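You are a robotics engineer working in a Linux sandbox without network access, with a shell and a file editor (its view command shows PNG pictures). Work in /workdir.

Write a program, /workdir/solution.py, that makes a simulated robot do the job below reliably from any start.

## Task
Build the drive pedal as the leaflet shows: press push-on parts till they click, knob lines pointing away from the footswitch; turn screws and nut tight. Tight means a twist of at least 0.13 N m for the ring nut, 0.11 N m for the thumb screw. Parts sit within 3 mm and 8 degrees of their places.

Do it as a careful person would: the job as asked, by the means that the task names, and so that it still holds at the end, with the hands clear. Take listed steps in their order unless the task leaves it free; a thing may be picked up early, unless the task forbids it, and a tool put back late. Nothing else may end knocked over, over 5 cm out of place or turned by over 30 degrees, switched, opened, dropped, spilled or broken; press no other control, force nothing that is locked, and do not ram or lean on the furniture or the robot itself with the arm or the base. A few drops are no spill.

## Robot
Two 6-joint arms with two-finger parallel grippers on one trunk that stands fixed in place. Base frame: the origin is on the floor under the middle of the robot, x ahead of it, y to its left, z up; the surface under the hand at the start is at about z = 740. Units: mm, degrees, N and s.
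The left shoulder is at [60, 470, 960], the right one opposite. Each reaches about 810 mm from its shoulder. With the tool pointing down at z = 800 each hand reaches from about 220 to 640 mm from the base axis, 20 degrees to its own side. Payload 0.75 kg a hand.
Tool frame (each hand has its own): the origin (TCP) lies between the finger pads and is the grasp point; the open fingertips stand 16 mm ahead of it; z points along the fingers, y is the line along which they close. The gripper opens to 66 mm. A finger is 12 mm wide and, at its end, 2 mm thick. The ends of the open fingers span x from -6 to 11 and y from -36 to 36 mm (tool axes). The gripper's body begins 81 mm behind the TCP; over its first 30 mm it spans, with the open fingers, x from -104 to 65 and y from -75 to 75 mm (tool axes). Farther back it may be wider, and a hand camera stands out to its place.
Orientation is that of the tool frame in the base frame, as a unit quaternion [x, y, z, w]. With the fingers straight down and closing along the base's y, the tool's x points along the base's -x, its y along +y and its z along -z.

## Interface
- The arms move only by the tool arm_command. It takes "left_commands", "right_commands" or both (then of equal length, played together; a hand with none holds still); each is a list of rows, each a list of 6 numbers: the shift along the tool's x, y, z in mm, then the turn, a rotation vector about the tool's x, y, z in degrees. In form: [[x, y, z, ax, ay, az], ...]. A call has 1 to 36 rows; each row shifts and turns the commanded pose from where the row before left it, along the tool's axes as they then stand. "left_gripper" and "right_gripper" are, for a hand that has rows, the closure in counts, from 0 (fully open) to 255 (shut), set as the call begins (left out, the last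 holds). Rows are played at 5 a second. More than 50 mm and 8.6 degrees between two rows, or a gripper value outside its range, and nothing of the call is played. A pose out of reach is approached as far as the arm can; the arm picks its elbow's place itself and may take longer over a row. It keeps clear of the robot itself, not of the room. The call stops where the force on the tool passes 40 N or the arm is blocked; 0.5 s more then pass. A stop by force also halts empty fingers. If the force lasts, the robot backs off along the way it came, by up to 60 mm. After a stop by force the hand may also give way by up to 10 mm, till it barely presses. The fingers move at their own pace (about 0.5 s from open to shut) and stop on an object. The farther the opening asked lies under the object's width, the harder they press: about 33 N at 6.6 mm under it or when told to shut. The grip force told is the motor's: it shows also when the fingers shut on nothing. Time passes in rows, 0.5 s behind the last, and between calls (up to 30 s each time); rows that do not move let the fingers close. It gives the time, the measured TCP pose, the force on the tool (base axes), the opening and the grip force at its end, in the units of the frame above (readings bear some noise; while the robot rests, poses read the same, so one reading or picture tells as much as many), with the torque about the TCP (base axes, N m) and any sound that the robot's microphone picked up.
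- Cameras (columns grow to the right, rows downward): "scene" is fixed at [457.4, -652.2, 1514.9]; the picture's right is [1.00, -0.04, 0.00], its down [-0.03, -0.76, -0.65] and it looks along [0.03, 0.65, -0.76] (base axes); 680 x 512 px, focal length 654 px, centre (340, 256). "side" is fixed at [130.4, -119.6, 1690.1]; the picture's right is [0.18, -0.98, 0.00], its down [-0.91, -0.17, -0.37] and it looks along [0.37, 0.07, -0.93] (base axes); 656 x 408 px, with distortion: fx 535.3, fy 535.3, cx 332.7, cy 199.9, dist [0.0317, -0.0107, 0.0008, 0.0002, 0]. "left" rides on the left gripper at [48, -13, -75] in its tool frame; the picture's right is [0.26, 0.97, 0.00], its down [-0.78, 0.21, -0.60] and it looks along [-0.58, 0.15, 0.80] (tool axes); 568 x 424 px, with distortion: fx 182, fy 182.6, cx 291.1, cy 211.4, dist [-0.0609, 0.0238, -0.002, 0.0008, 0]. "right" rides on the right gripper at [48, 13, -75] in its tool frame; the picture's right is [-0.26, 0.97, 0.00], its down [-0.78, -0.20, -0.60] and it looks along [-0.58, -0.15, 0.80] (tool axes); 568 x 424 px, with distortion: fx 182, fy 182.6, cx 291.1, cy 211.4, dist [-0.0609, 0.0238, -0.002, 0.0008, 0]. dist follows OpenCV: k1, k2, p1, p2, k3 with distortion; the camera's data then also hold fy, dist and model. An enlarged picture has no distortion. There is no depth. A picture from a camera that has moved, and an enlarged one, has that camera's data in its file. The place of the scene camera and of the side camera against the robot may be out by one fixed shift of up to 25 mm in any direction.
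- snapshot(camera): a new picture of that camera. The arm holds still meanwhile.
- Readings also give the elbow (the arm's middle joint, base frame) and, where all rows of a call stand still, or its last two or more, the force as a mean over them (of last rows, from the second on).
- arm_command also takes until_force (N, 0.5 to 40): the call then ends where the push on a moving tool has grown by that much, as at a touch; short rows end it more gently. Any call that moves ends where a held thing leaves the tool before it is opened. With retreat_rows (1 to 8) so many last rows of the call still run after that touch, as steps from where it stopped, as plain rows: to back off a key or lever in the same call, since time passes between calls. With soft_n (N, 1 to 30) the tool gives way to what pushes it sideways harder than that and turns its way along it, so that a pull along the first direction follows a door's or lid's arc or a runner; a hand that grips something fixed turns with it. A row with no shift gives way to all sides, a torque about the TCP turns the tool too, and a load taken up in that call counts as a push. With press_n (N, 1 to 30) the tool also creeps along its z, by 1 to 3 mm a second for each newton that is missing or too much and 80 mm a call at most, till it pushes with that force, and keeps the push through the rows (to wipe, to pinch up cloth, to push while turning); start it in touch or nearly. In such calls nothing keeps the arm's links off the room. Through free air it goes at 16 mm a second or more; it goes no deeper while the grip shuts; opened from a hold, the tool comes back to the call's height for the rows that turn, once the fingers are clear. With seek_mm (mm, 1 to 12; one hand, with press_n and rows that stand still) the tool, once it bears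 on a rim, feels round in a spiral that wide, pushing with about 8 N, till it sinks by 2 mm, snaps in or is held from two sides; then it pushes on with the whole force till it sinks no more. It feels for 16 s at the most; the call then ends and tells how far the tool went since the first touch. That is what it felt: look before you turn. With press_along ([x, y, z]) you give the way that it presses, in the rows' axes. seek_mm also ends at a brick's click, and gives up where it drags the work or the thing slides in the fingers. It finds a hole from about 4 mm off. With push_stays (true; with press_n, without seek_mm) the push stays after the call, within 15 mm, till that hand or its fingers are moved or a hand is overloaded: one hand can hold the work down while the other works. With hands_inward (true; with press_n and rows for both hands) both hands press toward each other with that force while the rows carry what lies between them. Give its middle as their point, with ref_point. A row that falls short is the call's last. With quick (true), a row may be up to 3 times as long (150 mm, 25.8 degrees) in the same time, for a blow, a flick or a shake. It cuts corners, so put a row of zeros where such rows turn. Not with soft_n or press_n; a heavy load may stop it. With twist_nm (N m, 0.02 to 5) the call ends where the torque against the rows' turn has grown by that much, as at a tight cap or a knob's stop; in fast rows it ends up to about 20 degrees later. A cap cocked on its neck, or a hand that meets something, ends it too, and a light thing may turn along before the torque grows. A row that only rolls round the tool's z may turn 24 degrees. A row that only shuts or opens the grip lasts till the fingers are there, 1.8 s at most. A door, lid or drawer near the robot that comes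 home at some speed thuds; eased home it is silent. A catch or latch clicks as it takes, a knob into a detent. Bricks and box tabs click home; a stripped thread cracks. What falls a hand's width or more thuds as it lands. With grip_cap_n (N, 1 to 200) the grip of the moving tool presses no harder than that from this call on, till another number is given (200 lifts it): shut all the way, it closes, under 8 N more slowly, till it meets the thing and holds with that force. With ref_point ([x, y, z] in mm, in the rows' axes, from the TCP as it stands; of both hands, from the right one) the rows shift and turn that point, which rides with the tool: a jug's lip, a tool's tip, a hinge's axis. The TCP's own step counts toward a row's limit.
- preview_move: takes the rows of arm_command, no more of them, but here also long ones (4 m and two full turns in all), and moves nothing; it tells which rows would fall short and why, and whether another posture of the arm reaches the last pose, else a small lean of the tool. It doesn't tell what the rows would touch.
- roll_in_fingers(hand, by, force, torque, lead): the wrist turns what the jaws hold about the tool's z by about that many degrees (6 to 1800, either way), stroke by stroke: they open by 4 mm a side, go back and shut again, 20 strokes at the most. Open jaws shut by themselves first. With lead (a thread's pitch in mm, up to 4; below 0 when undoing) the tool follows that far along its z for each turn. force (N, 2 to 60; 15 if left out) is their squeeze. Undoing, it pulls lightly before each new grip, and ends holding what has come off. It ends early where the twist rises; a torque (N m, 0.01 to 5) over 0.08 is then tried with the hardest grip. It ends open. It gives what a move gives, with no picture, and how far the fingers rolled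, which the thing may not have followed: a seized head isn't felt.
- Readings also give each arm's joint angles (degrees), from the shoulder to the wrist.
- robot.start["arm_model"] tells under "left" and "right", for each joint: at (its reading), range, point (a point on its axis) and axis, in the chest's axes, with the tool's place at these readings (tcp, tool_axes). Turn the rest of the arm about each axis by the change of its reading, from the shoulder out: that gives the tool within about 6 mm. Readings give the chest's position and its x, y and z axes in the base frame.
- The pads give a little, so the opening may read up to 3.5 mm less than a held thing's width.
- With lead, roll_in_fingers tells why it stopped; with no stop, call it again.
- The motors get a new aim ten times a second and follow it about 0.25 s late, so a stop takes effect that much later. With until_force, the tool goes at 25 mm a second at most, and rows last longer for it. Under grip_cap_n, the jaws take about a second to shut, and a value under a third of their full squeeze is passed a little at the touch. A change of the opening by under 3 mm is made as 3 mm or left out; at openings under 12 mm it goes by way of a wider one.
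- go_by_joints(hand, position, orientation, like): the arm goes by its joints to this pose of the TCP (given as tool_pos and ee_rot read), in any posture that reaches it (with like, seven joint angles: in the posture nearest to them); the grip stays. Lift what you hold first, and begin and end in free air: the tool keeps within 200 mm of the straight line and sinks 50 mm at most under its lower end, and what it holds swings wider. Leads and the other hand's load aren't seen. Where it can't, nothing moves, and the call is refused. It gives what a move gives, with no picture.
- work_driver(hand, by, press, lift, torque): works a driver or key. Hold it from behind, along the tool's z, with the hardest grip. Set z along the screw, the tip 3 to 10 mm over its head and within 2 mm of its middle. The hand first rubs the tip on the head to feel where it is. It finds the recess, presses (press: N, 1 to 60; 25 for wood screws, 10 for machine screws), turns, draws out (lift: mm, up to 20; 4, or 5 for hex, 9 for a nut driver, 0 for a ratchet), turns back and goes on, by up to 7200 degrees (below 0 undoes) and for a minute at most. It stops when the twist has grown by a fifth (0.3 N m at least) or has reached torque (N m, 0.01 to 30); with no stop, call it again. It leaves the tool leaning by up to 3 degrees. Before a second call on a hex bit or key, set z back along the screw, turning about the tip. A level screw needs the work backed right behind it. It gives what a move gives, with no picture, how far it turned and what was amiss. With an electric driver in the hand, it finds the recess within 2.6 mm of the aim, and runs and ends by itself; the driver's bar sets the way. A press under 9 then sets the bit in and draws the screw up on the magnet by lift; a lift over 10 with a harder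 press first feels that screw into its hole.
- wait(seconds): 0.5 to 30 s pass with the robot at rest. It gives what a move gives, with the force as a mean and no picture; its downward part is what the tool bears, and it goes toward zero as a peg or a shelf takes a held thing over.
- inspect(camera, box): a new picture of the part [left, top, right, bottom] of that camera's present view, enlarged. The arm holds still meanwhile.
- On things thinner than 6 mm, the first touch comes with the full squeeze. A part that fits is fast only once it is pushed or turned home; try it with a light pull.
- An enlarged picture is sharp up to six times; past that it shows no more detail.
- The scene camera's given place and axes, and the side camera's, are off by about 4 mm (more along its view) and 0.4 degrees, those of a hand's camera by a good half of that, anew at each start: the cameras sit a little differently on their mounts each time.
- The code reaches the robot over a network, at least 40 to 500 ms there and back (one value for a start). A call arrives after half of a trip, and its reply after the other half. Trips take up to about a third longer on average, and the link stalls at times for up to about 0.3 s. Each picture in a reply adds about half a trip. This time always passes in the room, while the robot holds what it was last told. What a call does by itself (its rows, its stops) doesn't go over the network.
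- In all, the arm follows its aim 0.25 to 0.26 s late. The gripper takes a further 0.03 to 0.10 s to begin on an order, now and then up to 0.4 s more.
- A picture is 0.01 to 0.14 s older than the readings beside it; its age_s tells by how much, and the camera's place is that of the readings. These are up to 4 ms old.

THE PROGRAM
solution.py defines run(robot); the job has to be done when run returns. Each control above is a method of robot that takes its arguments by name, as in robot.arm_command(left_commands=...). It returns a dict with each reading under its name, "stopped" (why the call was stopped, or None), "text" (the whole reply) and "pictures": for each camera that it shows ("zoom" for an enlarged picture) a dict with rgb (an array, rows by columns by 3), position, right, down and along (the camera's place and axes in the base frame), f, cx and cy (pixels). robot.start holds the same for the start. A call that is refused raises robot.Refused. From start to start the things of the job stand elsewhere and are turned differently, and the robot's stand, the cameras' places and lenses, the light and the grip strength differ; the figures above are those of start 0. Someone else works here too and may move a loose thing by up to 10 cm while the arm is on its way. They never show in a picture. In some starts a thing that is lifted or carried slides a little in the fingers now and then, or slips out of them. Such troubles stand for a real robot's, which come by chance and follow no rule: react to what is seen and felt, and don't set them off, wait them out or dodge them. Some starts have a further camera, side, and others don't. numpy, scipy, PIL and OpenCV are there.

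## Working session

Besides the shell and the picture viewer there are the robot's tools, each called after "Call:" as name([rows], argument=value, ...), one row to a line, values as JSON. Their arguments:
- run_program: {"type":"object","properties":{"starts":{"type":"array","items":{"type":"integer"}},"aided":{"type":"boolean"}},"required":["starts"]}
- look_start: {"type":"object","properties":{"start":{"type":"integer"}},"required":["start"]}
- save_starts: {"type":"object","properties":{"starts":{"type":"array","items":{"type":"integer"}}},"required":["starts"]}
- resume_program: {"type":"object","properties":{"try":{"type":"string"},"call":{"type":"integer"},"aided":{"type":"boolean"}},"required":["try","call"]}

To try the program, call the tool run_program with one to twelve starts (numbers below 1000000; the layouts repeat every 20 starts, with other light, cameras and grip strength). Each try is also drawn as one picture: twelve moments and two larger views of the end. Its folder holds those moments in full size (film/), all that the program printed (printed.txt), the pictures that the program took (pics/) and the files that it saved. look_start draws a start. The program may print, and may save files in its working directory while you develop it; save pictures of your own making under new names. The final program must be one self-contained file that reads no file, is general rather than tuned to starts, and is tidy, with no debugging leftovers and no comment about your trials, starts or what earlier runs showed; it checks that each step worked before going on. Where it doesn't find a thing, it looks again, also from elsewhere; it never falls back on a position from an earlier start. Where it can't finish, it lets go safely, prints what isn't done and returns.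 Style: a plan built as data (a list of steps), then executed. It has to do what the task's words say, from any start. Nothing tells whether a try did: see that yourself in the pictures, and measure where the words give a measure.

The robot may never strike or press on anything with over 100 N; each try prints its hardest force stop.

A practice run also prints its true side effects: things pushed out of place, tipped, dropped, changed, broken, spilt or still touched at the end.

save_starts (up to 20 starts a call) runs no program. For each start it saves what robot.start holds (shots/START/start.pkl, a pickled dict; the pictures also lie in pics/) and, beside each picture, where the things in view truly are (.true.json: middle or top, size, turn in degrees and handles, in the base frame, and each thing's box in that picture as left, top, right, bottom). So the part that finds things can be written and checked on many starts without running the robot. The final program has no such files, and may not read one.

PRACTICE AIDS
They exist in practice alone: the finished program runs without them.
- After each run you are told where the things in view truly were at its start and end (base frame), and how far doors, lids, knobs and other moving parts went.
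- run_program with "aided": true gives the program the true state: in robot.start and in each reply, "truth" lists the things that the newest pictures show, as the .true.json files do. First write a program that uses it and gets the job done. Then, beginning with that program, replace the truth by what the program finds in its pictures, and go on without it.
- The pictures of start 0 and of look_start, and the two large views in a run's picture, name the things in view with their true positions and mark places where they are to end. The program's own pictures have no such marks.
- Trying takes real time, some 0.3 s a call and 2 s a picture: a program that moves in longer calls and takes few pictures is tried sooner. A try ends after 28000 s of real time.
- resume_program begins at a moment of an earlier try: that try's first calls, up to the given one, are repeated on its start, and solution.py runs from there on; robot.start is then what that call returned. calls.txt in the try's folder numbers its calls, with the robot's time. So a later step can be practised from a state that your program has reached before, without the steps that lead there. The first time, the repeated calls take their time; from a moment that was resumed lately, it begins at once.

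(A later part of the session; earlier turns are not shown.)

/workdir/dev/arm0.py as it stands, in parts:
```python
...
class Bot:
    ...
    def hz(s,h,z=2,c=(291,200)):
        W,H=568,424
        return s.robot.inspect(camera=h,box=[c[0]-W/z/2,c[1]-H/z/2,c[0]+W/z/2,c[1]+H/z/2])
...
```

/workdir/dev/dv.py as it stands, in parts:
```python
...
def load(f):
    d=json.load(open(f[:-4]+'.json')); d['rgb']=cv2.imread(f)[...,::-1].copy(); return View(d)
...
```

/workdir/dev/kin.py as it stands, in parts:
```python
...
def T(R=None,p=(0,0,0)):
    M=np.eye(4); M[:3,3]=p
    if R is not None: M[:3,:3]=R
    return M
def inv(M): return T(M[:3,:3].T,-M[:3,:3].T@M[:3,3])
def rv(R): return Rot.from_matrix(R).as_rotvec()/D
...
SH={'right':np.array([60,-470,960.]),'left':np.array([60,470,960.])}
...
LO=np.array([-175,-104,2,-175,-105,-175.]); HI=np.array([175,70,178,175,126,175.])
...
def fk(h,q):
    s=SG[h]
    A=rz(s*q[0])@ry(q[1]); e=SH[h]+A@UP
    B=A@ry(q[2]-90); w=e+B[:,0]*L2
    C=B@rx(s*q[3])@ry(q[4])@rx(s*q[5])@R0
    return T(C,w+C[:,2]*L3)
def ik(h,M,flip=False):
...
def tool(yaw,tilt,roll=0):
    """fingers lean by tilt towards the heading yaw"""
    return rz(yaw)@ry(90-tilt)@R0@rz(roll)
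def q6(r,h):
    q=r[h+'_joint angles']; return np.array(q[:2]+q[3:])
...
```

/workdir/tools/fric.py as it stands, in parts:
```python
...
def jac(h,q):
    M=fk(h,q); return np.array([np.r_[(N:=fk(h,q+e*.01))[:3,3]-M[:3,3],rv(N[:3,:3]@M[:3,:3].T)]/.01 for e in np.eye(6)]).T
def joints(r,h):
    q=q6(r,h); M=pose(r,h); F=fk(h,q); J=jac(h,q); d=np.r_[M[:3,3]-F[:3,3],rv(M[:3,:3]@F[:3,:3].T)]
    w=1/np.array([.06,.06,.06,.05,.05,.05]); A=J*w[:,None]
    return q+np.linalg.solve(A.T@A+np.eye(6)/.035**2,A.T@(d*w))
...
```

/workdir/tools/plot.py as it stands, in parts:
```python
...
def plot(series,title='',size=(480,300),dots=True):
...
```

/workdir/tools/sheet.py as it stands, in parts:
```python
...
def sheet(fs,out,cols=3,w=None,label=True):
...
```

View /workdir/view/s.png

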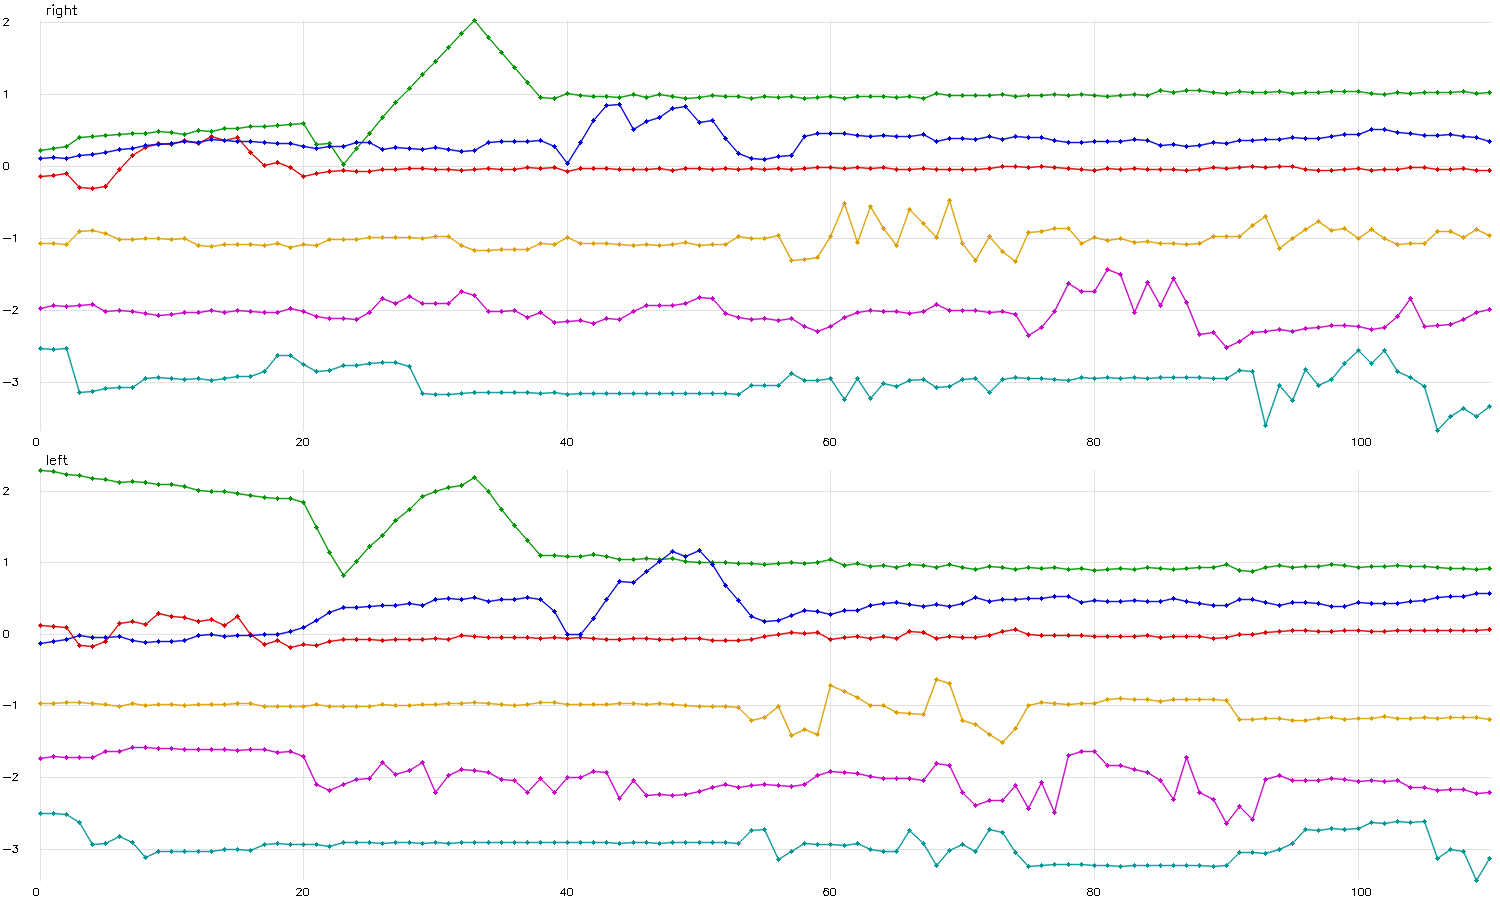

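```bash
cd /workdir && cat > /tmp/a.py <<'E'
import sys; sys.path.insert(0,'/workdir/tools')
from fric import *
S=[]
for st in (5,8):
  q0,log=pickle.load(open(f'/workdir/runs/011_start{st}/log.pkl','rb'))
  for h in SH:
    Q=np.array([joints(r,h)-q0[h] for t,p,r in log]); C=np.array([p[-1] for t,p,r in log])
    J=jac(h,q0[h]); J[:3]/=1000*D
    tau=np.array([J.T@np.r_[r[h+'_wrist_force'],r[h+'_moment']] for t,p,r in log]); S.append((Q-C,tau))
    print(st,h,q0[h],[np.polyfit((Q-C)[:,j],tau[:,j],1).round(2).tolist() for j in range(6)])
sheet([plot([(np.sort(e[:,j]),t[np.argsort(e[:,j]),j]) for e,t in S[:2]],f'j{j}',(600,400)) for j in range(6)],'/workdir/view/s.png',3)
E
python /tmp/a.py
```

```text
5 right [47.56 27.44 81.86 -0.   70.71  7.56] [[0.79, 0.03], [0.42, -0.39], [3.43, -0.91], [0.17, -0.0], [0.0, 0.05], [0.05, 0.0]]
5 left [49.84 17.6  97.71 -0.   64.69  9.84] [[0.42, -0.01], [0.37, -0.24], [3.6, -1.79], [0.19, -0.0], [-0.23, -0.28], [0.05, -0.0]]
8 right [47.56 27.44 81.86 -0.   70.71  7.56] [[0.62, 0.04], [0.33, -0.23], [3.87, -1.08], [0.21, -0.01], [0.65, -0.05], [0.04, 0.0]]
8 left [49.84 17.6  97.71 -0.   64.69  9.84] [[0.65, 0.03], [0.43, -0.26], [3.83, -1.72], [0.14, 0.0], [-0.22, -0.26], [0.03, -0.0]]
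```

View /workdir/view/s.png

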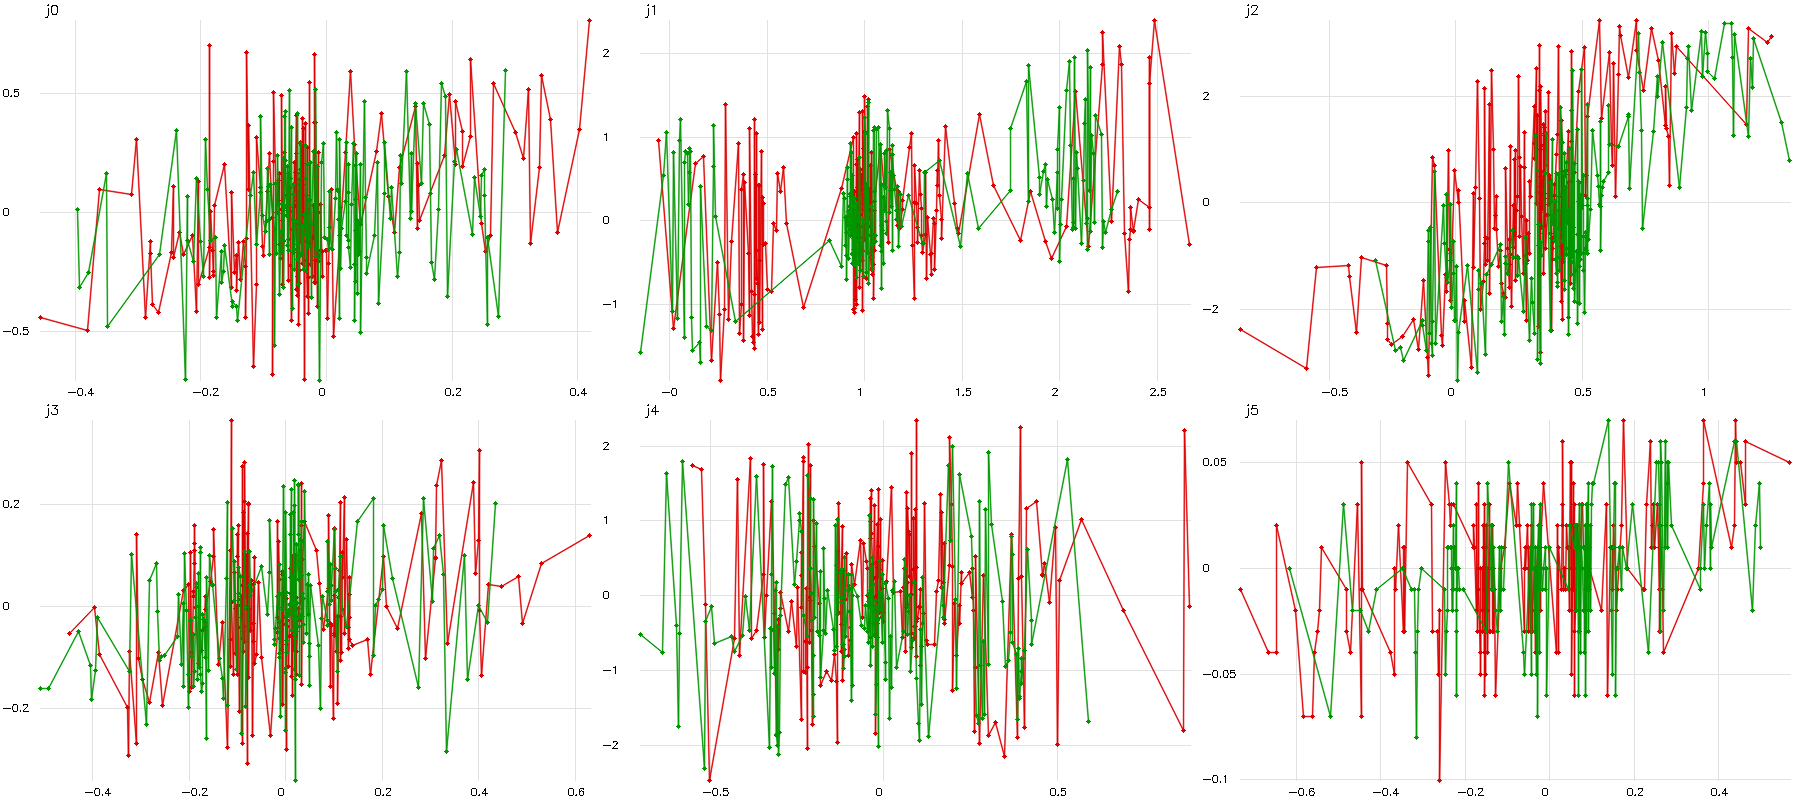

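```bash
cd /workdir && cat > /tmp/a.py <<'E'
import sys; sys.path.insert(0,'/workdir/tools')
from fric import *
for st in (5,8):
  q0,log=pickle.load(open(f'/workdir/runs/011_start{st}/log.pkl','rb'))
  for h in SH:
    Q=np.array([joints(r,h)-q0[h] for t,p,r in log]); C=np.array([p[-1] for t,p,r in log]); tag=np.array([t for t,p,r in log])
    for t in ('back','dither','dither1'):
        k=np.flatnonzero(tag==t); s=np.sign(C[k-1]); o=[];e=[]
        for j in range(6):
            A=np.c_[s[:,j],np.ones(10)]; x=np.linalg.lstsq(A,Q[k,j],rcond=None)[0]; o.append(x[0]); e.append((Q[k,j]-A@x).std()*1.12)
        print(st,h,t,'lag',np.array(o),'res',np.array(e))
q0,log=pickle.load(open(f'/workdir/runs/011_start5/log.pkl','rb'))
for t,p,r in log[57:75]: print(p[-1][3].round(2),q6(r,'right')-q0['right'],r['right_tool_pos'])
E
python /tmp/a.py
```

```text
5 right back lag [0.17 0.94 0.35 0.18 0.31 0.14] res [0.09 0.15 0.18 0.14 0.15 0.18]
5 right dither lag [-0.02  0.02 -0.06  0.05  0.   -0.01] res [0.07 0.09 0.07 0.06 0.15 0.16]
5 right dither1 lag [0.01 0.04 0.07 0.06 0.02 0.02] res [0.06 0.07 0.13 0.12 0.12 0.14]
5 left back lag [0.22 0.99 0.44 0.13 0.29 0.14] res [0.09 0.13 0.2  0.14 0.13 0.16]
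5 left dither lag [ 0.06  0.   -0.01  0.02 -0.03  0.12] res [0.09 0.08 0.14 0.08 0.11 0.16]
5 left dither1 lag [-0.02  0.02 -0.08  0.03 -0.07  0.05] res [0.07 0.06 0.1  0.13 0.15 0.17]
8 right back lag [0.17 0.93 0.53 0.15 0.27 0.21] res [0.09 0.06 0.2  0.15 0.18 0.13]
8 right dither lag [-0.01  0.04  0.05 -0.01 -0.02 -0.04] res [0.08 0.07 0.13 0.11 0.16 0.16]
8 right dither1 lag [0.01 0.02 0.03 0.02 0.01 0.02] res [0.07 0.04 0.12 0.09 0.12 0.13]
8 left back lag [0.14 0.97 0.4  0.12 0.23 0.14] res [0.11 0.1  0.21 0.17 0.23 0.25]
8 left dither lag [-0.01 -0.02 -0.05  0.02  0.01  0.02] res [0.07 0.1  0.17 0.08 0.21 0.19]
8 left dither1 lag [ 0.02  0.03 -0.01  0.02 -0.04  0.  ] res [0.06 0.06 0.14 0.08 0.14 0.12]
1.0 [-0.06  0.96  0.14  0.7  -0.11  0.14] [377.6, -119.8, 891.2]
2.0 [-0.06  0.96  0.44  1.7  -0.21  0.04] [374.4, -118.2, 890.2]
3.0 [-0.06  0.96  0.44  2.7  -0.31  0.04] [371.9, -115.8, 890.1]
2.4 [-0.06  0.96  0.44  2.4  -0.21  0.04] [372.4, -116.7, 889.9]
1.8 [-0.06  0.96  0.44  2.3  -0.11 -0.26] [372.5, -117.3, 890.1]
1.2 [-0.06  0.96  0.44  1.1  -0.01  0.04] [375.1, -119.9, 889.9]
0.6 [-0.06  0.96  0.44  1.   -0.01 -0.26] [375.4, -120.2, 890.0]
0.0 [-0.06  0.96  0.44  0.1  -0.01 -0.06] [377.5, -122.2, 889.9]
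-0.6 [-0.06  0.96  0.44 -0.7  -0.01 -0.06] [379.8, -124.2, 890.0]
-1.2 [-0.06  0.96  0.44 -0.8  -0.01  0.04] [380.1, -124.3, 890.0]
-1.8 [-0.06  0.96  0.44 -1.6  -0.01  0.04] [381.8, -126.2, 890.1]
-2.4 [-0.06  0.96  0.34 -2.4   0.09 -0.06] [383.9, -127.9, 890.1]
-3.0 [-0.06  0.96  0.34 -2.5  -0.01 -0.06] [384.1, -128.0, 890.1]
-2.4 [-0.06  0.96  0.34 -2.5  -0.01  0.04] [384.1, -128.0, 890.1]
-1.8 [-0.06  0.96  0.34 -2.1  -0.01  0.04] [383.3, -127.2, 890.1]
-1.2 [-0.06  0.96  0.44 -1.2  -0.01 -0.16] [380.9, -125.1, 889.9]
-0.6 [-0.06  0.96  0.34 -0.8  -0.01  0.04] [379.8, -124.0, 889.9]
0.0 [ 0.04  0.96  0.44 -0.3  -0.01  0.04] [378.7, -123.0, 889.9]
```

```bash
cd /workdir && cat > solution.py <<'E'
import sys,pickle; sys.path.insert(0,'/workdir/dev')
from arm0 import *
def run(robot):
    b=Bot(robot); log=[]; rng=np.random.default_rng(1)
    H=('right','left')
    def go(tag,path):
        kw={}
        for h in H:
            rows=[]
            for dq in path:
                N=fk(h,q0[h]+dq); d=inv(b.cmd[h])@N; rows.append([float(x) for x in list(d[:3,3])+list(rv(d[:3,:3]))]); b.cmd[h]=N
            kw[h+'_commands']=rows
        b.r=robot.arm_command(**kw); log.append((tag,q0,np.array(path),{k:v for k,v in b.r.items() if k!='text'})); pickle.dump(log,open('log.pkl','wb'))
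    for (x,y,z,yaw,tilt) in [(380,130,880,40,0),(300,330,830,0,0),(520,160,860,35,5),(620,260,860,20,25),(400,130,950,90,80),(330,200,1050,20,0)]:
        P={'right':T(tool(yaw,tilt),(x,-y,z)),'left':T(tool(-yaw,tilt),(x,y,z))}
        for h in H[::-1]:
            b.r=robot.go_by_joints(hand=h,position=[float(a) for a in P[h][:3,3]],orientation=[float(a) for a in Rot.from_matrix(P[h][:3,:3]).as_quat()],like=[float(a) for a in np.insert(ik(h,P[h]),2,0)])
            b.cmd[h]=P[h].copy()
        q0={h:ik(h,P[h]) for h in H}
        Z=np.zeros(6); A=np.array([.8,3,1.5,1.2,1.2,1.2])
        for k in range(14):
            s=rng.choice([-1,1],6); f=Z.copy(); f[1]=s[1]*1.0
            go('far',[s*A*.5,s*A,s*A]); go('back',[s*A*.6,s*A*.3,s*A*.1,Z,Z,Z,f])
E
```

```text
(no output)
```

Call:
run_program(starts=[5,8])

```text
start 5: the program ran to its end; ended at 336 s after 180 calls; force stops 0; side effects: none; picture: runs/012_start5/film.png
truly, at the start (base frame, mm): block battery middle [416.0, 215.0, 757.0], turned -109.0 degrees; circuit board middle [530.0, 126.0, 781.0], turned -90.0 degrees; pedal shell middle [530.0, 40.0, 766.0], turned -90.0 degrees; nylon washer middle [545.0, -150.0, 758.0], turned -90.0 degrees; transistor middle [587.0, -117.0, 753.0], turned 159.0 degrees; transistor middle [637.0, -242.0, 753.0], turned 166.0 degrees; transistor middle [574.0, -253.0, 753.0], turned -160.0 degrees; blue capacitor middle [640.0, -276.0, 754.0], turned 101.0 degrees; yellow capacitor middle [569.0, -288.0, 754.0], turned 150.0 degrees; red lamp middle [641.0, -326.0, 753.0], turned 32.0 degrees; ring nut middle [545.0, -205.0, 761.0], turned -90.0 degrees; footswitch cap middle [445.0, -223.0, 755.0], turned 122.0 degrees; pointer knob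 middle [359.0, -88.0, 748.0], turned -179.0 degrees; pointer knob middle [378.0, -295.0, 748.0], turned 140.0 degrees; pointer knob middle [496.0, -285.0, 757.0], turned -128.0 degrees; thumb screw middle [679.0, -256.0, 748.0], turned -13.0 degrees
truly, at the end (base frame, mm): block battery middle [416.0, 215.0, 757.0], turned -109.0 degrees; circuit board middle [530.0, 126.0, 781.0], turned -90.0 degrees; pedal shell middle [530.0, 40.0, 766.0], turned -90.0 degrees; nylon washer middle [545.0, -150.0, 758.0], turned -90.0 degrees; transistor middle [587.0, -117.0, 753.0], turned 159.0 degrees; transistor middle [637.0, -242.0, 753.0], turned 166.0 degrees; transistor middle [597.0, -232.0, 754.0], turned -180.0 degrees; blue capacitor middle [640.0, -276.0, 754.0], turned 101.0 degrees; yellow capacitor middle [569.0, -288.0, 754.0], turned 150.0 degrees; red lamp middle [641.0, -326.0, 753.0], turned 32.0 degrees; ring nut middle [545.0, -205.0, 761.0], turned -90.0 degrees; footswitch cap middle [445.0, -223.0, 755.0], turned 122.0 degrees; pointer knob middle [359.0, -88.0, 748.0], turned -179.0 degrees; pointer knob middle [378.0, -295.0, 748.0], turned 140.0 degrees; pointer knob middle [496.0, -285.0, 757.0], turned -128.0 degrees; thumb screw middle [679.0, -256.0, 748.0], turned -13.0 degrees

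start 8: the program ran to its end; ended at 322 s after 180 calls; force stops 0; side effects: none; picture: runs/012_start8/film.png
truly, at the start (base frame, mm): block battery middle [396.0, 172.0, 753.0], turned 139.0 degrees; circuit board middle [530.0, 126.0, 781.0], turned -90.0 degrees; pedal shell middle [530.0, 40.0, 766.0], turned -90.0 degrees; nylon washer middle [545.0, -150.0, 758.0], turned -90.0 degrees; transistor middle [534.0, -136.0, 753.0], turned 86.0 degrees; transistor middle [578.0, -145.0, 753.0], turned 116.0 degrees; transistor middle [641.0, -267.0, 753.0], turned 55.0 degrees; blue capacitor middle [664.0, -139.0, 745.0], turned -2.0 degrees; yellow capacitor middle [659.0, -298.0, 745.0], turned 2.0 degrees; red lamp middle [585.0, -314.0, 753.0], turned -130.0 degrees; ring nut middle [545.0, -205.0, 761.0], turned -90.0 degrees; footswitch cap middle [409.0, -193.0, 751.0], turned 82.0 degrees; pointer knob middle [323.0, -199.0, 748.0], turned 147.0 degrees; pointer knob middle [428.0, -333.0, 757.0], turned -51.0 degrees; pointer knob middle [367.0, -247.0, 748.0], turned 136.0 degrees; thumb screw middle [664.0, -219.0, 748.0], turned 32.0 degrees
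truly, at the end (base frame, mm): block battery middle [396.0, 172.0, 753.0], turned 139.0 degrees; circuit board middle [530.0, 126.0, 781.0], turned -90.0 degrees; pedal shell middle [530.0, 40.0, 766.0], turned -90.0 degrees; nylon washer middle [545.0, -150.0, 758.0], turned -90.0 degrees; transistor middle [534.0, -136.0, 753.0], turned 86.0 degrees; transistor middle [578.0, -145.0, 753.0], turned 116.0 degrees; transistor middle [641.0, -267.0, 753.0], turned 55.0 degrees; blue capacitor middle [664.0, -139.0, 745.0], turned -2.0 degrees; yellow capacitor middle [659.0, -298.0, 745.0], turned 2.0 degrees; red lamp middle [585.0, -314.0, 753.0], turned -130.0 degrees; ring nut middle [545.0, -205.0, 761.0], turned -90.0 degrees; footswitch cap middle [409.0, -193.0, 751.0], turned 82.0 degrees; pointer knob middle [323.0, -199.0, 748.0], turned 147.0 degrees; pointer knob middle [428.0, -333.0, 757.0], turned -51.0 degrees; pointer knob middle [367.0, -247.0, 748.0], turned 136.0 degrees; thumb screw middle [664.0, -219.0, 748.0], turned 32.0 degrees
```

```bash
cd /workdir && cat > /tmp/a.py <<'E'
import sys; sys.path.insert(0,'/workdir/tools')
from fric import *
rows=[]
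for i in range(6):
  for st in (5,8):
    log=pickle.load(open(f'/workdir/runs/012_start{st}/log.pkl','rb'))[28*i:28*i+28]
    for h in SH:
        q0=log[0][1][h]
        Q=np.array([joints(r,h)-q0 for t,_,p,r in log[1::2]]); s=np.sign([p[0] for t,_,p,r in log[1::2]]); o=[];e=[];m=[]
        for j in range(6):
            A=np.c_[s[:,j],np.ones(14)]; x=np.linalg.lstsq(A,Q[:,j],rcond=None)[0]; o.append(x[0]); m.append(x[1]);e.append((Q[:,j]-A@x).std()*1.08)
        print(i,st,h[0],q0.round(0) if st==5 and h=='right' else '','lag',np.array(o),'mean',np.array(m),'res',np.array(e))
E
python /tmp/a.py
```

```text
0 5 r [47. 28. 86. -0. 67.  7.] lag [0.15 1.23 0.2  0.05 0.06 0.02] mean [ 0.03  1.23  0.54 -0.01  0.   -0.01] res [0.08 0.1  0.14 0.1  0.08 0.11]
0 5 l  lag [ 0.07  1.21  0.28  0.04 -0.01  0.06] mean [-0.02  1.27  0.46  0.04  0.07 -0.04] res [0.06 0.16 0.16 0.11 0.17 0.12]
0 8 r  lag [ 0.14  1.18  0.3   0.11  0.03 -0.  ] mean [ 0.01  1.22  0.59 -0.03 -0.02  0.06] res [0.08 0.17 0.16 0.1  0.13 0.13]
0 8 l  lag [0.06 1.21 0.18 0.07 0.01 0.07] mean [-0.04  1.25  0.46  0.03  0.1  -0.04] res [0.04 0.14 0.17 0.1  0.2  0.14]
1 5 r [ 30.   4. 135.  -0.  41.  30.] lag [ 0.09  0.91  0.28 -0.02  0.14 -0.07] mean [-0.03  0.78  0.32  0.04  0.03 -0.03] res [0.1  0.13 0.1  0.14 0.14 0.18]
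1 5 l  lag [ 0.    0.8   0.33 -0.03  0.07  0.04] mean [-0.03  0.83  0.29  0.07  0.03 -0.04] res [0.1  0.14 0.14 0.08 0.19 0.21]
1 8 r  lag [0.06 0.88 0.26 0.02 0.07 0.03] mean [-0.05  0.7   0.34  0.    0.04 -0.05] res [0.05 0.09 0.09 0.1  0.09 0.2 ]
1 8 l  lag [0.1  0.97 0.22 0.07 0.1  0.05] mean [-0.06  0.81  0.32  0.1   0.07 -0.15] res [0.1  0.18 0.13 0.11 0.13 0.21]
2 5 r [34. 43. 62.  0. 70. -1.] lag [0.15 1.31 0.01 0.03 0.01 0.11] mean [-0.03  1.61  0.44 -0.01 -0.04 -0.11] res [0.05 0.18 0.21 0.11 0.18 0.1 ]
2 5 l  lag [0.11 1.3  0.15 0.04 0.08 0.15] mean [-0.04  1.61  0.48 -0.   -0.05 -0.1 ] res [0.07 0.17 0.3  0.12 0.25 0.13]
2 8 r  lag [0.14 1.28 0.18 0.08 0.09 0.11] mean [-0.04  1.49  0.59 -0.05 -0.12 -0.02] res [0.06 0.14 0.19 0.08 0.21 0.15]
2 8 l  lag [0.1  1.32 0.16 0.07 0.08 0.12] mean [-0.05  1.61  0.39  0.02 -0.03 -0.12] res [0.07 0.16 0.25 0.09 0.19 0.14]
3 5 r [21. 39. 73. -0. 43.  1.] lag [0.16 1.36 0.32 0.09 0.03 0.11] mean [-0.    1.55  0.38  0.    0.09 -0.05] res [0.06 0.15 0.22 0.18 0.12 0.23]
3 5 l  lag [ 0.04  1.29  0.33  0.07 -0.02  0.16] mean [ 0.01  1.52  0.59  0.    0.02 -0.03] res [0.07 0.13 0.23 0.21 0.16 0.24]
3 8 r  lag [ 0.14  1.23  0.21  0.06 -0.04  0.08] mean [ 0.02  1.53  0.41 -0.06  0.16  0.02] res [0.1  0.13 0.15 0.18 0.15 0.27]
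3 8 l  lag [0.09 1.29 0.23 0.01 0.1  0.02] mean [ 0.01  1.55  0.42  0.02  0.05 -0.03] res [0.07 0.1  0.19 0.18 0.15 0.19]
4 5 r [  23.   23.  116.  101.   68. -139.] lag [ 0.09  1.16  0.29  0.03  0.18 -0.02] mean [ 0.06  1.23  0.22 -0.25 -0.29  0.06] res [0.07 0.11 0.19 0.17 0.11 0.13]
4 5 l  lag [0.07 1.04 0.3  0.03 0.09 0.09] mean [ 0.01  1.22  0.2  -0.23 -0.2   0.02] res [0.1  0.14 0.09 0.13 0.11 0.18]
4 8 r  lag [ 0.13  1.    0.33  0.07  0.13 -0.01] mean [ 0.06  1.24  0.17 -0.32 -0.22  0.1 ] res [0.08 0.16 0.14 0.19 0.11 0.14]
4 8 l  lag [0.11 1.07 0.34 0.02 0.07 0.07] mean [ 0.08  1.27  0.17 -0.16 -0.21  0.07] res [0.08 0.1  0.17 0.15 0.11 0.23]
5 5 r [45.  4. 87. -0. 89. 25.] lag [0.15 1.09 0.24 0.09 0.04 0.15] mean [-0.    1.12  0.34  0.    0.   -0.04] res [0.07 0.08 0.16 0.1  0.12 0.14]
5 5 l  lag [0.06 1.05 0.3  0.08 0.1  0.08] mean [-0.02  1.1   0.38  0.03 -0.01 -0.01] res [0.07 0.13 0.14 0.06 0.11 0.07]
5 8 r  lag [0.14 0.94 0.34 0.05 0.14 0.13] mean [-0.02  1.03  0.43  0.03 -0.   -0.03] res [0.07 0.14 0.17 0.06 0.14 0.16]
5 8 l  lag [0.09 1.06 0.28 0.04 0.07 0.07] mean [-0.05  1.06  0.35  0.05  0.04 -0.07] res [0.06 0.1  0.09 0.05 0.13 0.12]
```

```bash
cd /workdir && cat > /tmp/a.py <<'E'
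import sys; sys.path.insert(0,'/workdir/tools')
from fric import *
R={};SS=[];CE=[]
for st in (5,8):
  for h in SH:
    out=[];ce=[]
    for i in range(6):
        log=pickle.load(open(f'/workdir/runs/012_start{st}/log.pkl','rb'))[28*i:28*i+28]
        q0=log[0][1][h]
        Q=np.array([joints(r,h)-q0 for t,_,p,r in log[1::2]]); s=np.sign([p[0] for t,_,p,r in log[1::2]]); e=[]
        for j in range(6):
            A=np.c_[s[:,j],np.ones(14)]; x=np.linalg.lstsq(A,Q[:,j],rcond=None)[0]; e.append(Q[:,j]-A@x)
        out.append(np.array(e).T); ce.append(np.array(e).T@jac(h,q0).T)
        if st==5 and h=='right': SS.append(s)
    R[st,h]=np.vstack(out); CE.append(np.vstack(ce))
K=list(R)
for a in range(4):
    for b in range(a): print(K[a],K[b],np.array([np.corrcoef(R[K[a]][:,j],R[K[b]][:,j])[0,1] for j in range(6)]))
print(np.corrcoef(np.vstack(list(R.values())).T)); print(np.vstack(CE).std(0))
S=np.vstack(SS); m=np.mean(list(R.values()),0); print(np.linalg.lstsq(S,m,rcond=None)[0])
E
python /tmp/a.py
```

```text
(5, 'left') (5, 'right') [ 0.29  0.19  0.02  0.08  0.32 -0.17]
(8, 'right') (5, 'right') [0.1  0.12 0.11 0.21 0.22 0.13]
(8, 'right') (5, 'left') [0.25 0.07 0.06 0.04 0.2  0.11]
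(8, 'left') (5, 'right') [0.05 0.06 0.13 0.17 0.26 0.2 ]
(8, 'left') (5, 'left') [ 0.19 -0.01 -0.09 -0.13  0.24 -0.03]
(8, 'left') (8, 'right') [ 0.19  0.09 -0.11 -0.07  0.2   0.13]
[[ 1.   -0.03 -0.05 -0.17 -0.1   0.49]
 [-0.03  1.   -0.58 -0.01  0.2  -0.03]
 [-0.05 -0.58  1.    0.11 -0.47 -0.07]
 [-0.17 -0.01  0.11  1.   -0.06 -0.52]
 [-0.1   0.2  -0.47 -0.06  1.   -0.02]
 [ 0.49 -0.03 -0.07 -0.52 -0.02  1.  ]]
[0.6  0.56 0.86 0.1  0.14 0.11]
[[-0.    0.01 -0.01 -0.    0.01  0.01]
 [ 0.    0.   -0.01 -0.   -0.04 -0.01]
 [ 0.    0.02 -0.   -0.    0.01 -0.  ]
 [-0.    0.   -0.01  0.    0.    0.  ]
 [ 0.01  0.01  0.   -0.01 -0.    0.01]
 [ 0.01 -0.02  0.02 -0.   -0.01  0.  ]]
```

```bash
cd /workdir && cat > solution.py <<'E'
import sys,pickle; sys.path.insert(0,'/workdir/dev')
from arm0 import *
def run(robot):
    b=Bot(robot); log=[]
    H=('right','left')
    P={'right':T(tool(47,0),(380,-130,880)),'left':T(tool(-47,0),(380,130,880))}
    for h in H[::-1]:
        b.r=robot.go_by_joints(hand=h,position=[float(a) for a in P[h][:3,3]],orientation=[float(a) for a in Rot.from_matrix(P[h][:3,:3]).as_quat()])
    def go(tag,rows):
        r=robot.arm_command(left_commands=rows,right_commands=rows); log.append((tag,rows,r)); pickle.dump(log,open('log.pkl','wb'))
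    Z=[0.]*6
    go('s',[[0,0,-8,0,0,0]]*2); go('s',[[0,0,8,0,0,0]])
    for i in range(10): go('zero',[Z]*10)
    for i in range(12): go('tiny',[[.01,0,0,0,0,0],[-.01,0,0,0,0,0]]*5)
    for i in range(25): go('y+',[[0,.4,0,0,0,0]])
    for i in range(25): go('y-',[[0,-.4,0,0,0,0]])
    for i in range(25): go('x+',[[.4,0,0,0,0,0]])
    for i in range(25): go('x-',[[-.4,0,0,0,0,0]])
    for i in range(15): go('yy',[[0,5,0,0,0,0]]*2+[[0,-1,0,0,0,0]]*10)
    for i in range(15): go('zz',[[0,0,-10,0,0,0]]*3+[[0,0,3,0,0,0]]*10)
    print(robot.preview_move(left_commands=[[0,0,1,0,0,0]]))
E
```

```text
(no output)
```

Call:
run_program(starts=[8])

```text
start 8: the program ran to its end; ended at 258 s after 157 calls; force stops 0; side effects: none; picture: runs/013_start8/film.png
truly, at the start (base frame, mm): block battery middle [396.0, 172.0, 753.0], turned 139.0 degrees; circuit board middle [530.0, 126.0, 781.0], turned -90.0 degrees; pedal shell middle [530.0, 40.0, 766.0], turned -90.0 degrees; nylon washer middle [545.0, -150.0, 758.0], turned -90.0 degrees; transistor middle [534.0, -136.0, 753.0], turned 86.0 degrees; transistor middle [578.0, -145.0, 753.0], turned 116.0 degrees; transistor middle [641.0, -267.0, 753.0], turned 55.0 degrees; blue capacitor middle [664.0, -139.0, 745.0], turned -2.0 degrees; yellow capacitor middle [659.0, -298.0, 745.0], turned 2.0 degrees; red lamp middle [585.0, -314.0, 753.0], turned -130.0 degrees; ring nut middle [545.0, -205.0, 761.0], turned -90.0 degrees; footswitch cap middle [409.0, -193.0, 751.0], turned 82.0 degrees; pointer knob middle [323.0, -199.0, 748.0], turned 147.0 degrees; pointer knob middle [428.0, -333.0, 757.0], turned -51.0 degrees; pointer knob middle [367.0, -247.0, 748.0], turned 136.0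 degrees; thumb screw middle [664.0, -219.0, 748.0], turned 32.0 degrees
truly, at the end (base frame, mm): block battery middle [396.0, 172.0, 753.0], turned 139.0 degrees; circuit board middle [530.0, 126.0, 781.0], turned -90.0 degrees; pedal shell middle [530.0, 40.0, 766.0], turned -90.0 degrees; nylon washer middle [545.0, -150.0, 758.0], turned -90.0 degrees; transistor middle [534.0, -136.0, 753.0], turned 86.0 degrees; transistor middle [578.0, -145.0, 753.0], turned 116.0 degrees; transistor middle [641.0, -267.0, 753.0], turned 55.0 degrees; blue capacitor middle [664.0, -139.0, 745.0], turned -2.0 degrees; yellow capacitor middle [659.0, -298.0, 745.0], turned 2.0 degrees; red lamp middle [585.0, -314.0, 753.0], turned -130.0 degrees; ring nut middle [545.0, -205.0, 761.0], turned -90.0 degrees; footswitch cap middle [409.0, -193.0, 751.0], turned 82.0 degrees; pointer knob middle [323.0, -199.0, 748.0], turned 147.0 degrees; pointer knob middle [428.0, -333.0, 757.0], turned -51.0 degrees; pointer knob middle [367.0, -247.0, 748.0], turned 136.0 degrees; thumb screw middle [664.0, -219.0, 748.0], turned 32.0 degrees
{'stopped': None, 'text': 'every row is in reach', 'every row is in reach': '', 'pictures': {}}
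```

```bash
cd /workdir && cat > /tmp/a.py <<'E'
import sys; sys.path.insert(0,'/workdir/tools')
from fric import *
log=pickle.load(open('/workdir/runs/013_start8/log.pkl','rb')); ims=[]
for h,y in (('right',47),('left',-47)):
    P=np.array([r[h+'_tool_pos'] for t,_,r in log]); P=(P-P[5])@tool(y,0); C=np.cumsum([np.sum(w,0)[:3] for t,w,r in log],0); C-=C[5]
    ims.append(plot([(np.arange(len(P)),P[:,j]) for j in range(3)]+[(np.arange(len(P)),C[:,j]) for j in range(2)],h,(1600,480)))
sheet(ims,'/workdir/view/s.png',1)
E
python /tmp/a.py
```

```text
(no output)
```

View /workdir/view/s.png

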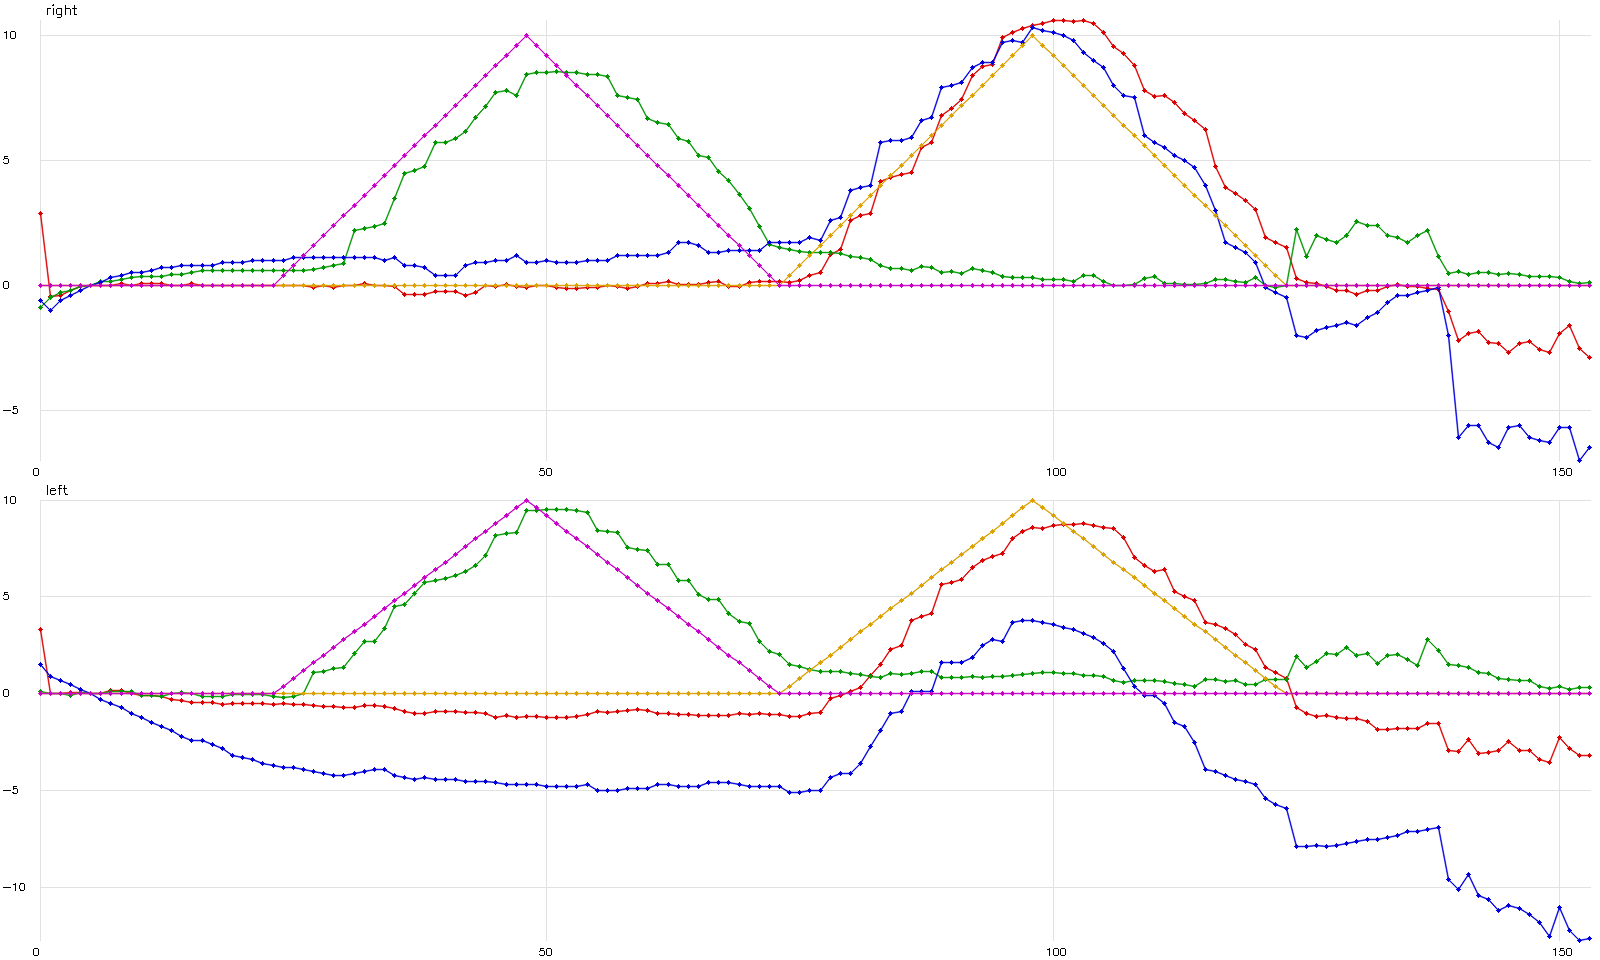

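```bash
cd /workdir
cat > solution.py <<'E'
import sys,pickle; sys.path.insert(0,'/workdir/dev')
from arm0 import *
def run(robot):
    b=Bot(robot); log=[]
    t=robot.start['truth']; t=t['things'] if isinstance(t,dict) else t
    def to(h,M):
        q=ik(h,M)
        if q is None or (q<LO).any() or (q>HI).any(): return False
        b.r=robot.go_by_joints(hand=h,position=[float(a) for a in M[:3,3]],orientation=[float(a) for a in Rot.from_matrix(M[:3,:3]).as_quat()],like=[float(a) for a in np.insert(q,2,0)]); robot.wait(seconds=.5); return True
    to('left',T(tool(-20,0),(330,250,1000)))
    for th in t:
        X=np.array(th['centre'],float)
        if th['name'] in('pedal shell','circuit board'): continue
        h='right' if X[1]<50 else 'left'; d=X-SH[h]; yaw=np.arctan2(d[1],d[0])/D
        for roll in (0,70):
            for tilt in (10,25,40):
                R=tool(yaw,tilt,roll); 
                if to(h,T(R,X-R[:,2]*75+[0,0,10])): break
            else: continue
            p=robot.snapshot(camera=h)['pictures'][h]; d=X-p['position']; z=d@p['along']; u=p['cx']+p['f']*(d@p['right'])/z; v=p['cy']+p['f']*(d@p['down'])/z
            r=b.hz(h,6 if 'batt' not in th['name'] else 4,(u,v)); log.append((th,h,r))
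    print(r.keys())
    pickle.dump(log,open('log.pkl','wb'))
E
```

```text
(no output)
```

Call:
run_program(starts=[2,6,0], aided=true)

```text
start 2: the program ran to its end; ended at 100 s after 114 calls; force stops 0; side effects: none; picture: runs/014_start2/film.png
truly, at the start (base frame, mm): block battery middle [446.0, 149.0, 757.0], turned 34.0 degrees; circuit board middle [530.0, 76.0, 781.0], turned -90.0 degrees; pedal shell middle [530.0, -10.0, 766.0], turned -90.0 degrees; nylon washer middle [545.0, -200.0, 758.0], turned -90.0 degrees; transistor middle [660.0, -333.0, 745.0], turned 166.0 degrees; transistor middle [643.0, -191.0, 753.0], turned 128.0 degrees; transistor middle [541.0, -225.0, 753.0], turned 84.0 degrees; blue capacitor middle [658.0, -256.0, 745.0], turned 104.0 degrees; yellow capacitor middle [615.0, -332.0, 766.0], turned -90.0 degrees; red lamp middle [581.0, -335.0, 753.0], turned 39.0 degrees; ring nut middle [545.0, -255.0, 761.0], turned -90.0 degrees; footswitch cap middle [386.0, -270.0, 746.0], turned -167.0 degrees; pointer knob middle [500.0, -208.0, 757.0], turned -175.0 degrees; pointer knob middle [513.0, -356.0, 757.0], turned 154.0 degrees; pointer knob middle [458.0, -419.0, 748.0], turned 149.0 degrees; thumb screw middle [686.0, -273.0, 748.0], turned -149.0 degrees
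truly, at the end (base frame, mm): block battery middle [446.0, 149.0, 757.0], turned 34.0 degrees; circuit board middle [530.0, 76.0, 781.0], turned -90.0 degrees; pedal shell middle [530.0, -10.0, 766.0], turned -90.0 degrees; nylon washer middle [545.0, -200.0, 758.0], turned -90.0 degrees; transistor middle [660.0, -333.0, 745.0], turned 166.0 degrees; transistor middle [643.0, -191.0, 753.0], turned 128.0 degrees; transistor middle [541.0, -225.0, 753.0], turned 84.0 degrees; blue capacitor middle [658.0, -256.0, 745.0], turned 104.0 degrees; yellow capacitor middle [615.0, -332.0, 766.0], turned -90.0 degrees; red lamp middle [581.0, -335.0, 753.0], turned 39.0 degrees; ring nut middle [545.0, -255.0, 761.0], turned -90.0 degrees; footswitch cap middle [386.0, -270.0, 746.0], turned -167.0 degrees; pointer knob middle [500.0, -208.0, 757.0], turned -175.0 degrees; pointer knob middle [513.0, -356.0, 757.0], turned 154.0 degrees; pointer knob middle [458.0, -419.0, 748.0], turned 149.0 degrees; thumb screw middle [686.0, -273.0, 748.0], turned -149.0 degrees
dict_keys(['stopped', 'text', '5.86 times; it has an f, cx and cy of its own', 'truth', 'pictures'])

start 6: the program ran to its end; ended at 135 s after 114 calls; force stops 0; side effects: none; picture: runs/014_start6/film.png
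truly, at the start (base frame, mm): block battery middle [434.0, 240.0, 757.0], turned -23.0 degrees; circuit board middle [554.0, 190.0, 780.0], turned 98.0 degrees; pedal shell middle [530.0, 90.0, 766.0], turned -90.0 degrees; nylon washer middle [545.0, -100.0, 758.0], turned -90.0 degrees; transistor middle [641.0, -75.0, 754.0], turned -47.0 degrees; transistor middle [586.0, -78.0, 754.0], turned -65.0 degrees; transistor middle [684.0, -219.0, 745.0], turned 133.0 degrees; blue capacitor middle [523.0, -114.0, 754.0], turned -47.0 degrees; yellow capacitor middle [615.0, -232.0, 766.0], turned -90.0 degrees; red lamp middle [615.0, -270.0, 770.0], turned -90.0 degrees; ring nut middle [545.0, -155.0, 761.0], turned -90.0 degrees; footswitch cap middle [408.0, -152.0, 751.0], turned -122.0 degrees; pointer knob middle [482.0, -88.0, 757.0], turned 123.0 degrees; pointer knob middle [402.0, -194.0, 749.0], turned -89.0 degrees; pointer knob middle [495.0, -267.0, 757.0], turned 89.0 degrees; thumb screw middle [545.0, -213.0, 765.0], turned -90.0 degrees
truly, at the end (base frame, mm): block battery middle [434.0, 240.0, 757.0], turned -23.0 degrees; circuit board middle [554.0, 190.0, 780.0], turned 98.0 degrees; pedal shell middle [530.0, 90.0, 766.0], turned -90.0 degrees; nylon washer middle [545.0, -100.0, 758.0], turned -90.0 degrees; transistor middle [641.0, -75.0, 754.0], turned -47.0 degrees; transistor middle [586.0, -78.0, 754.0], turned -65.0 degrees; transistor middle [684.0, -219.0, 745.0], turned 133.0 degrees; blue capacitor middle [523.0, -114.0, 754.0], turned -47.0 degrees; yellow capacitor middle [615.0, -232.0, 766.0], turned -90.0 degrees; red lamp middle [615.0, -270.0, 770.0], turned -90.0 degrees; ring nut middle [545.0, -155.0, 761.0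], turned -90.0 degrees; footswitch cap middle [408.0, -152.0, 751.0], turned -122.0 degrees; pointer knob middle [482.0, -88.0, 757.0], turned 123.0 degrees; pointer knob middle [402.0, -194.0, 749.0], turned -89.0 degrees; pointer knob middle [495.0, -267.0, 757.0], turned 89.0 degrees; thumb screw middle [545.0, -213.0, 765.0], turned -90.0 degrees
dict_keys(['stopped', 'text', '5.86 times; it has an f, cx and cy of its own', 'truth', 'pictures'])

start 0: the program ran to its end; ended at 115 s after 114 calls; force stops 0; side effects: none; picture: runs/014_start0/film.png
truly, at the start (base frame, mm): block battery middle [395.0, 115.0, 753.0], turned -48.0 degrees; circuit board middle [530.0, 126.0, 781.0], turned -90.0 degrees; pedal shell middle [530.0, 40.0, 766.0], turned -90.0 degrees; nylon washer middle [545.0, -150.0, 758.0], turned -90.0 degrees; transistor middle [543.0, -234.0, 753.0], turned -134.0 degrees; transistor middle [674.0, -281.0, 745.0], turned -11.0 degrees; transistor middle [559.0, -126.0, 753.0], turned 75.0 degrees; blue capacitor middle [533.0, -165.0, 754.0], turned -156.0 degrees; yellow capacitor middle [615.0, -282.0, 766.0], turned -90.0 degrees; red lamp middle [585.0, -308.0, 753.0], turned 54.0 degrees; ring nut middle [545.0, -205.0, 761.0], turned -90.0 degrees; footswitch cap middle [402.0, -141.0, 751.0], turned 76.0 degrees; pointer knob middle [509.0, -202.0, 757.0], turned -177.0 degrees; pointer knob middle [424.0, -260.0, 757.0], turned 173.0 degrees; pointer knob middle [465.0, -331.0, 757.0], turned -53.0 degrees; thumb screw middle [587.0, -228.0, 757.0], turned 124.0 degrees
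truly, at the end (base frame, mm): block battery middle [395.0, 115.0, 753.0], turned -48.0 degrees; circuit board middle [530.0, 126.0, 781.0], turned -90.0 degrees; pedal shell middle [530.0, 40.0, 766.0], turned -90.0 degrees; nylon washer middle [545.0, -150.0, 758.0], turned -90.0 degrees; transistor middle [543.0, -234.0, 753.0], turned -134.0 degrees; transistor middle [674.0, -281.0, 745.0], turned -11.0 degrees; transistor middle [559.0, -126.0, 753.0], turned 75.0 degrees; blue capacitor middle [533.0, -165.0, 754.0], turned -156.0 degrees; yellow capacitor middle [615.0, -282.0, 766.0], turned -90.0 degrees; red lamp middle [585.0, -308.0, 753.0], turned 54.0 degrees; ring nut middle [545.0, -205.0, 761.0], turned -90.0 degrees; footswitch cap middle [402.0, -141.0, 751.0], turned 76.0 degrees; pointer knob middle [509.0, -202.0, 757.0], turned -177.0 degrees; pointer knob middle [424.0, -260.0, 757.0], turned 173.0 degrees; pointer knob middle [465.0, -331.0, 757.0], turned -53.0 degrees; thumb screw middle [587.0, -228.0, 757.0], turned 124.0 degrees
dict_keys(['stopped', 'text', '5.85 times; it has an f, cx and cy of its own', 'truth', 'pictures'])
```

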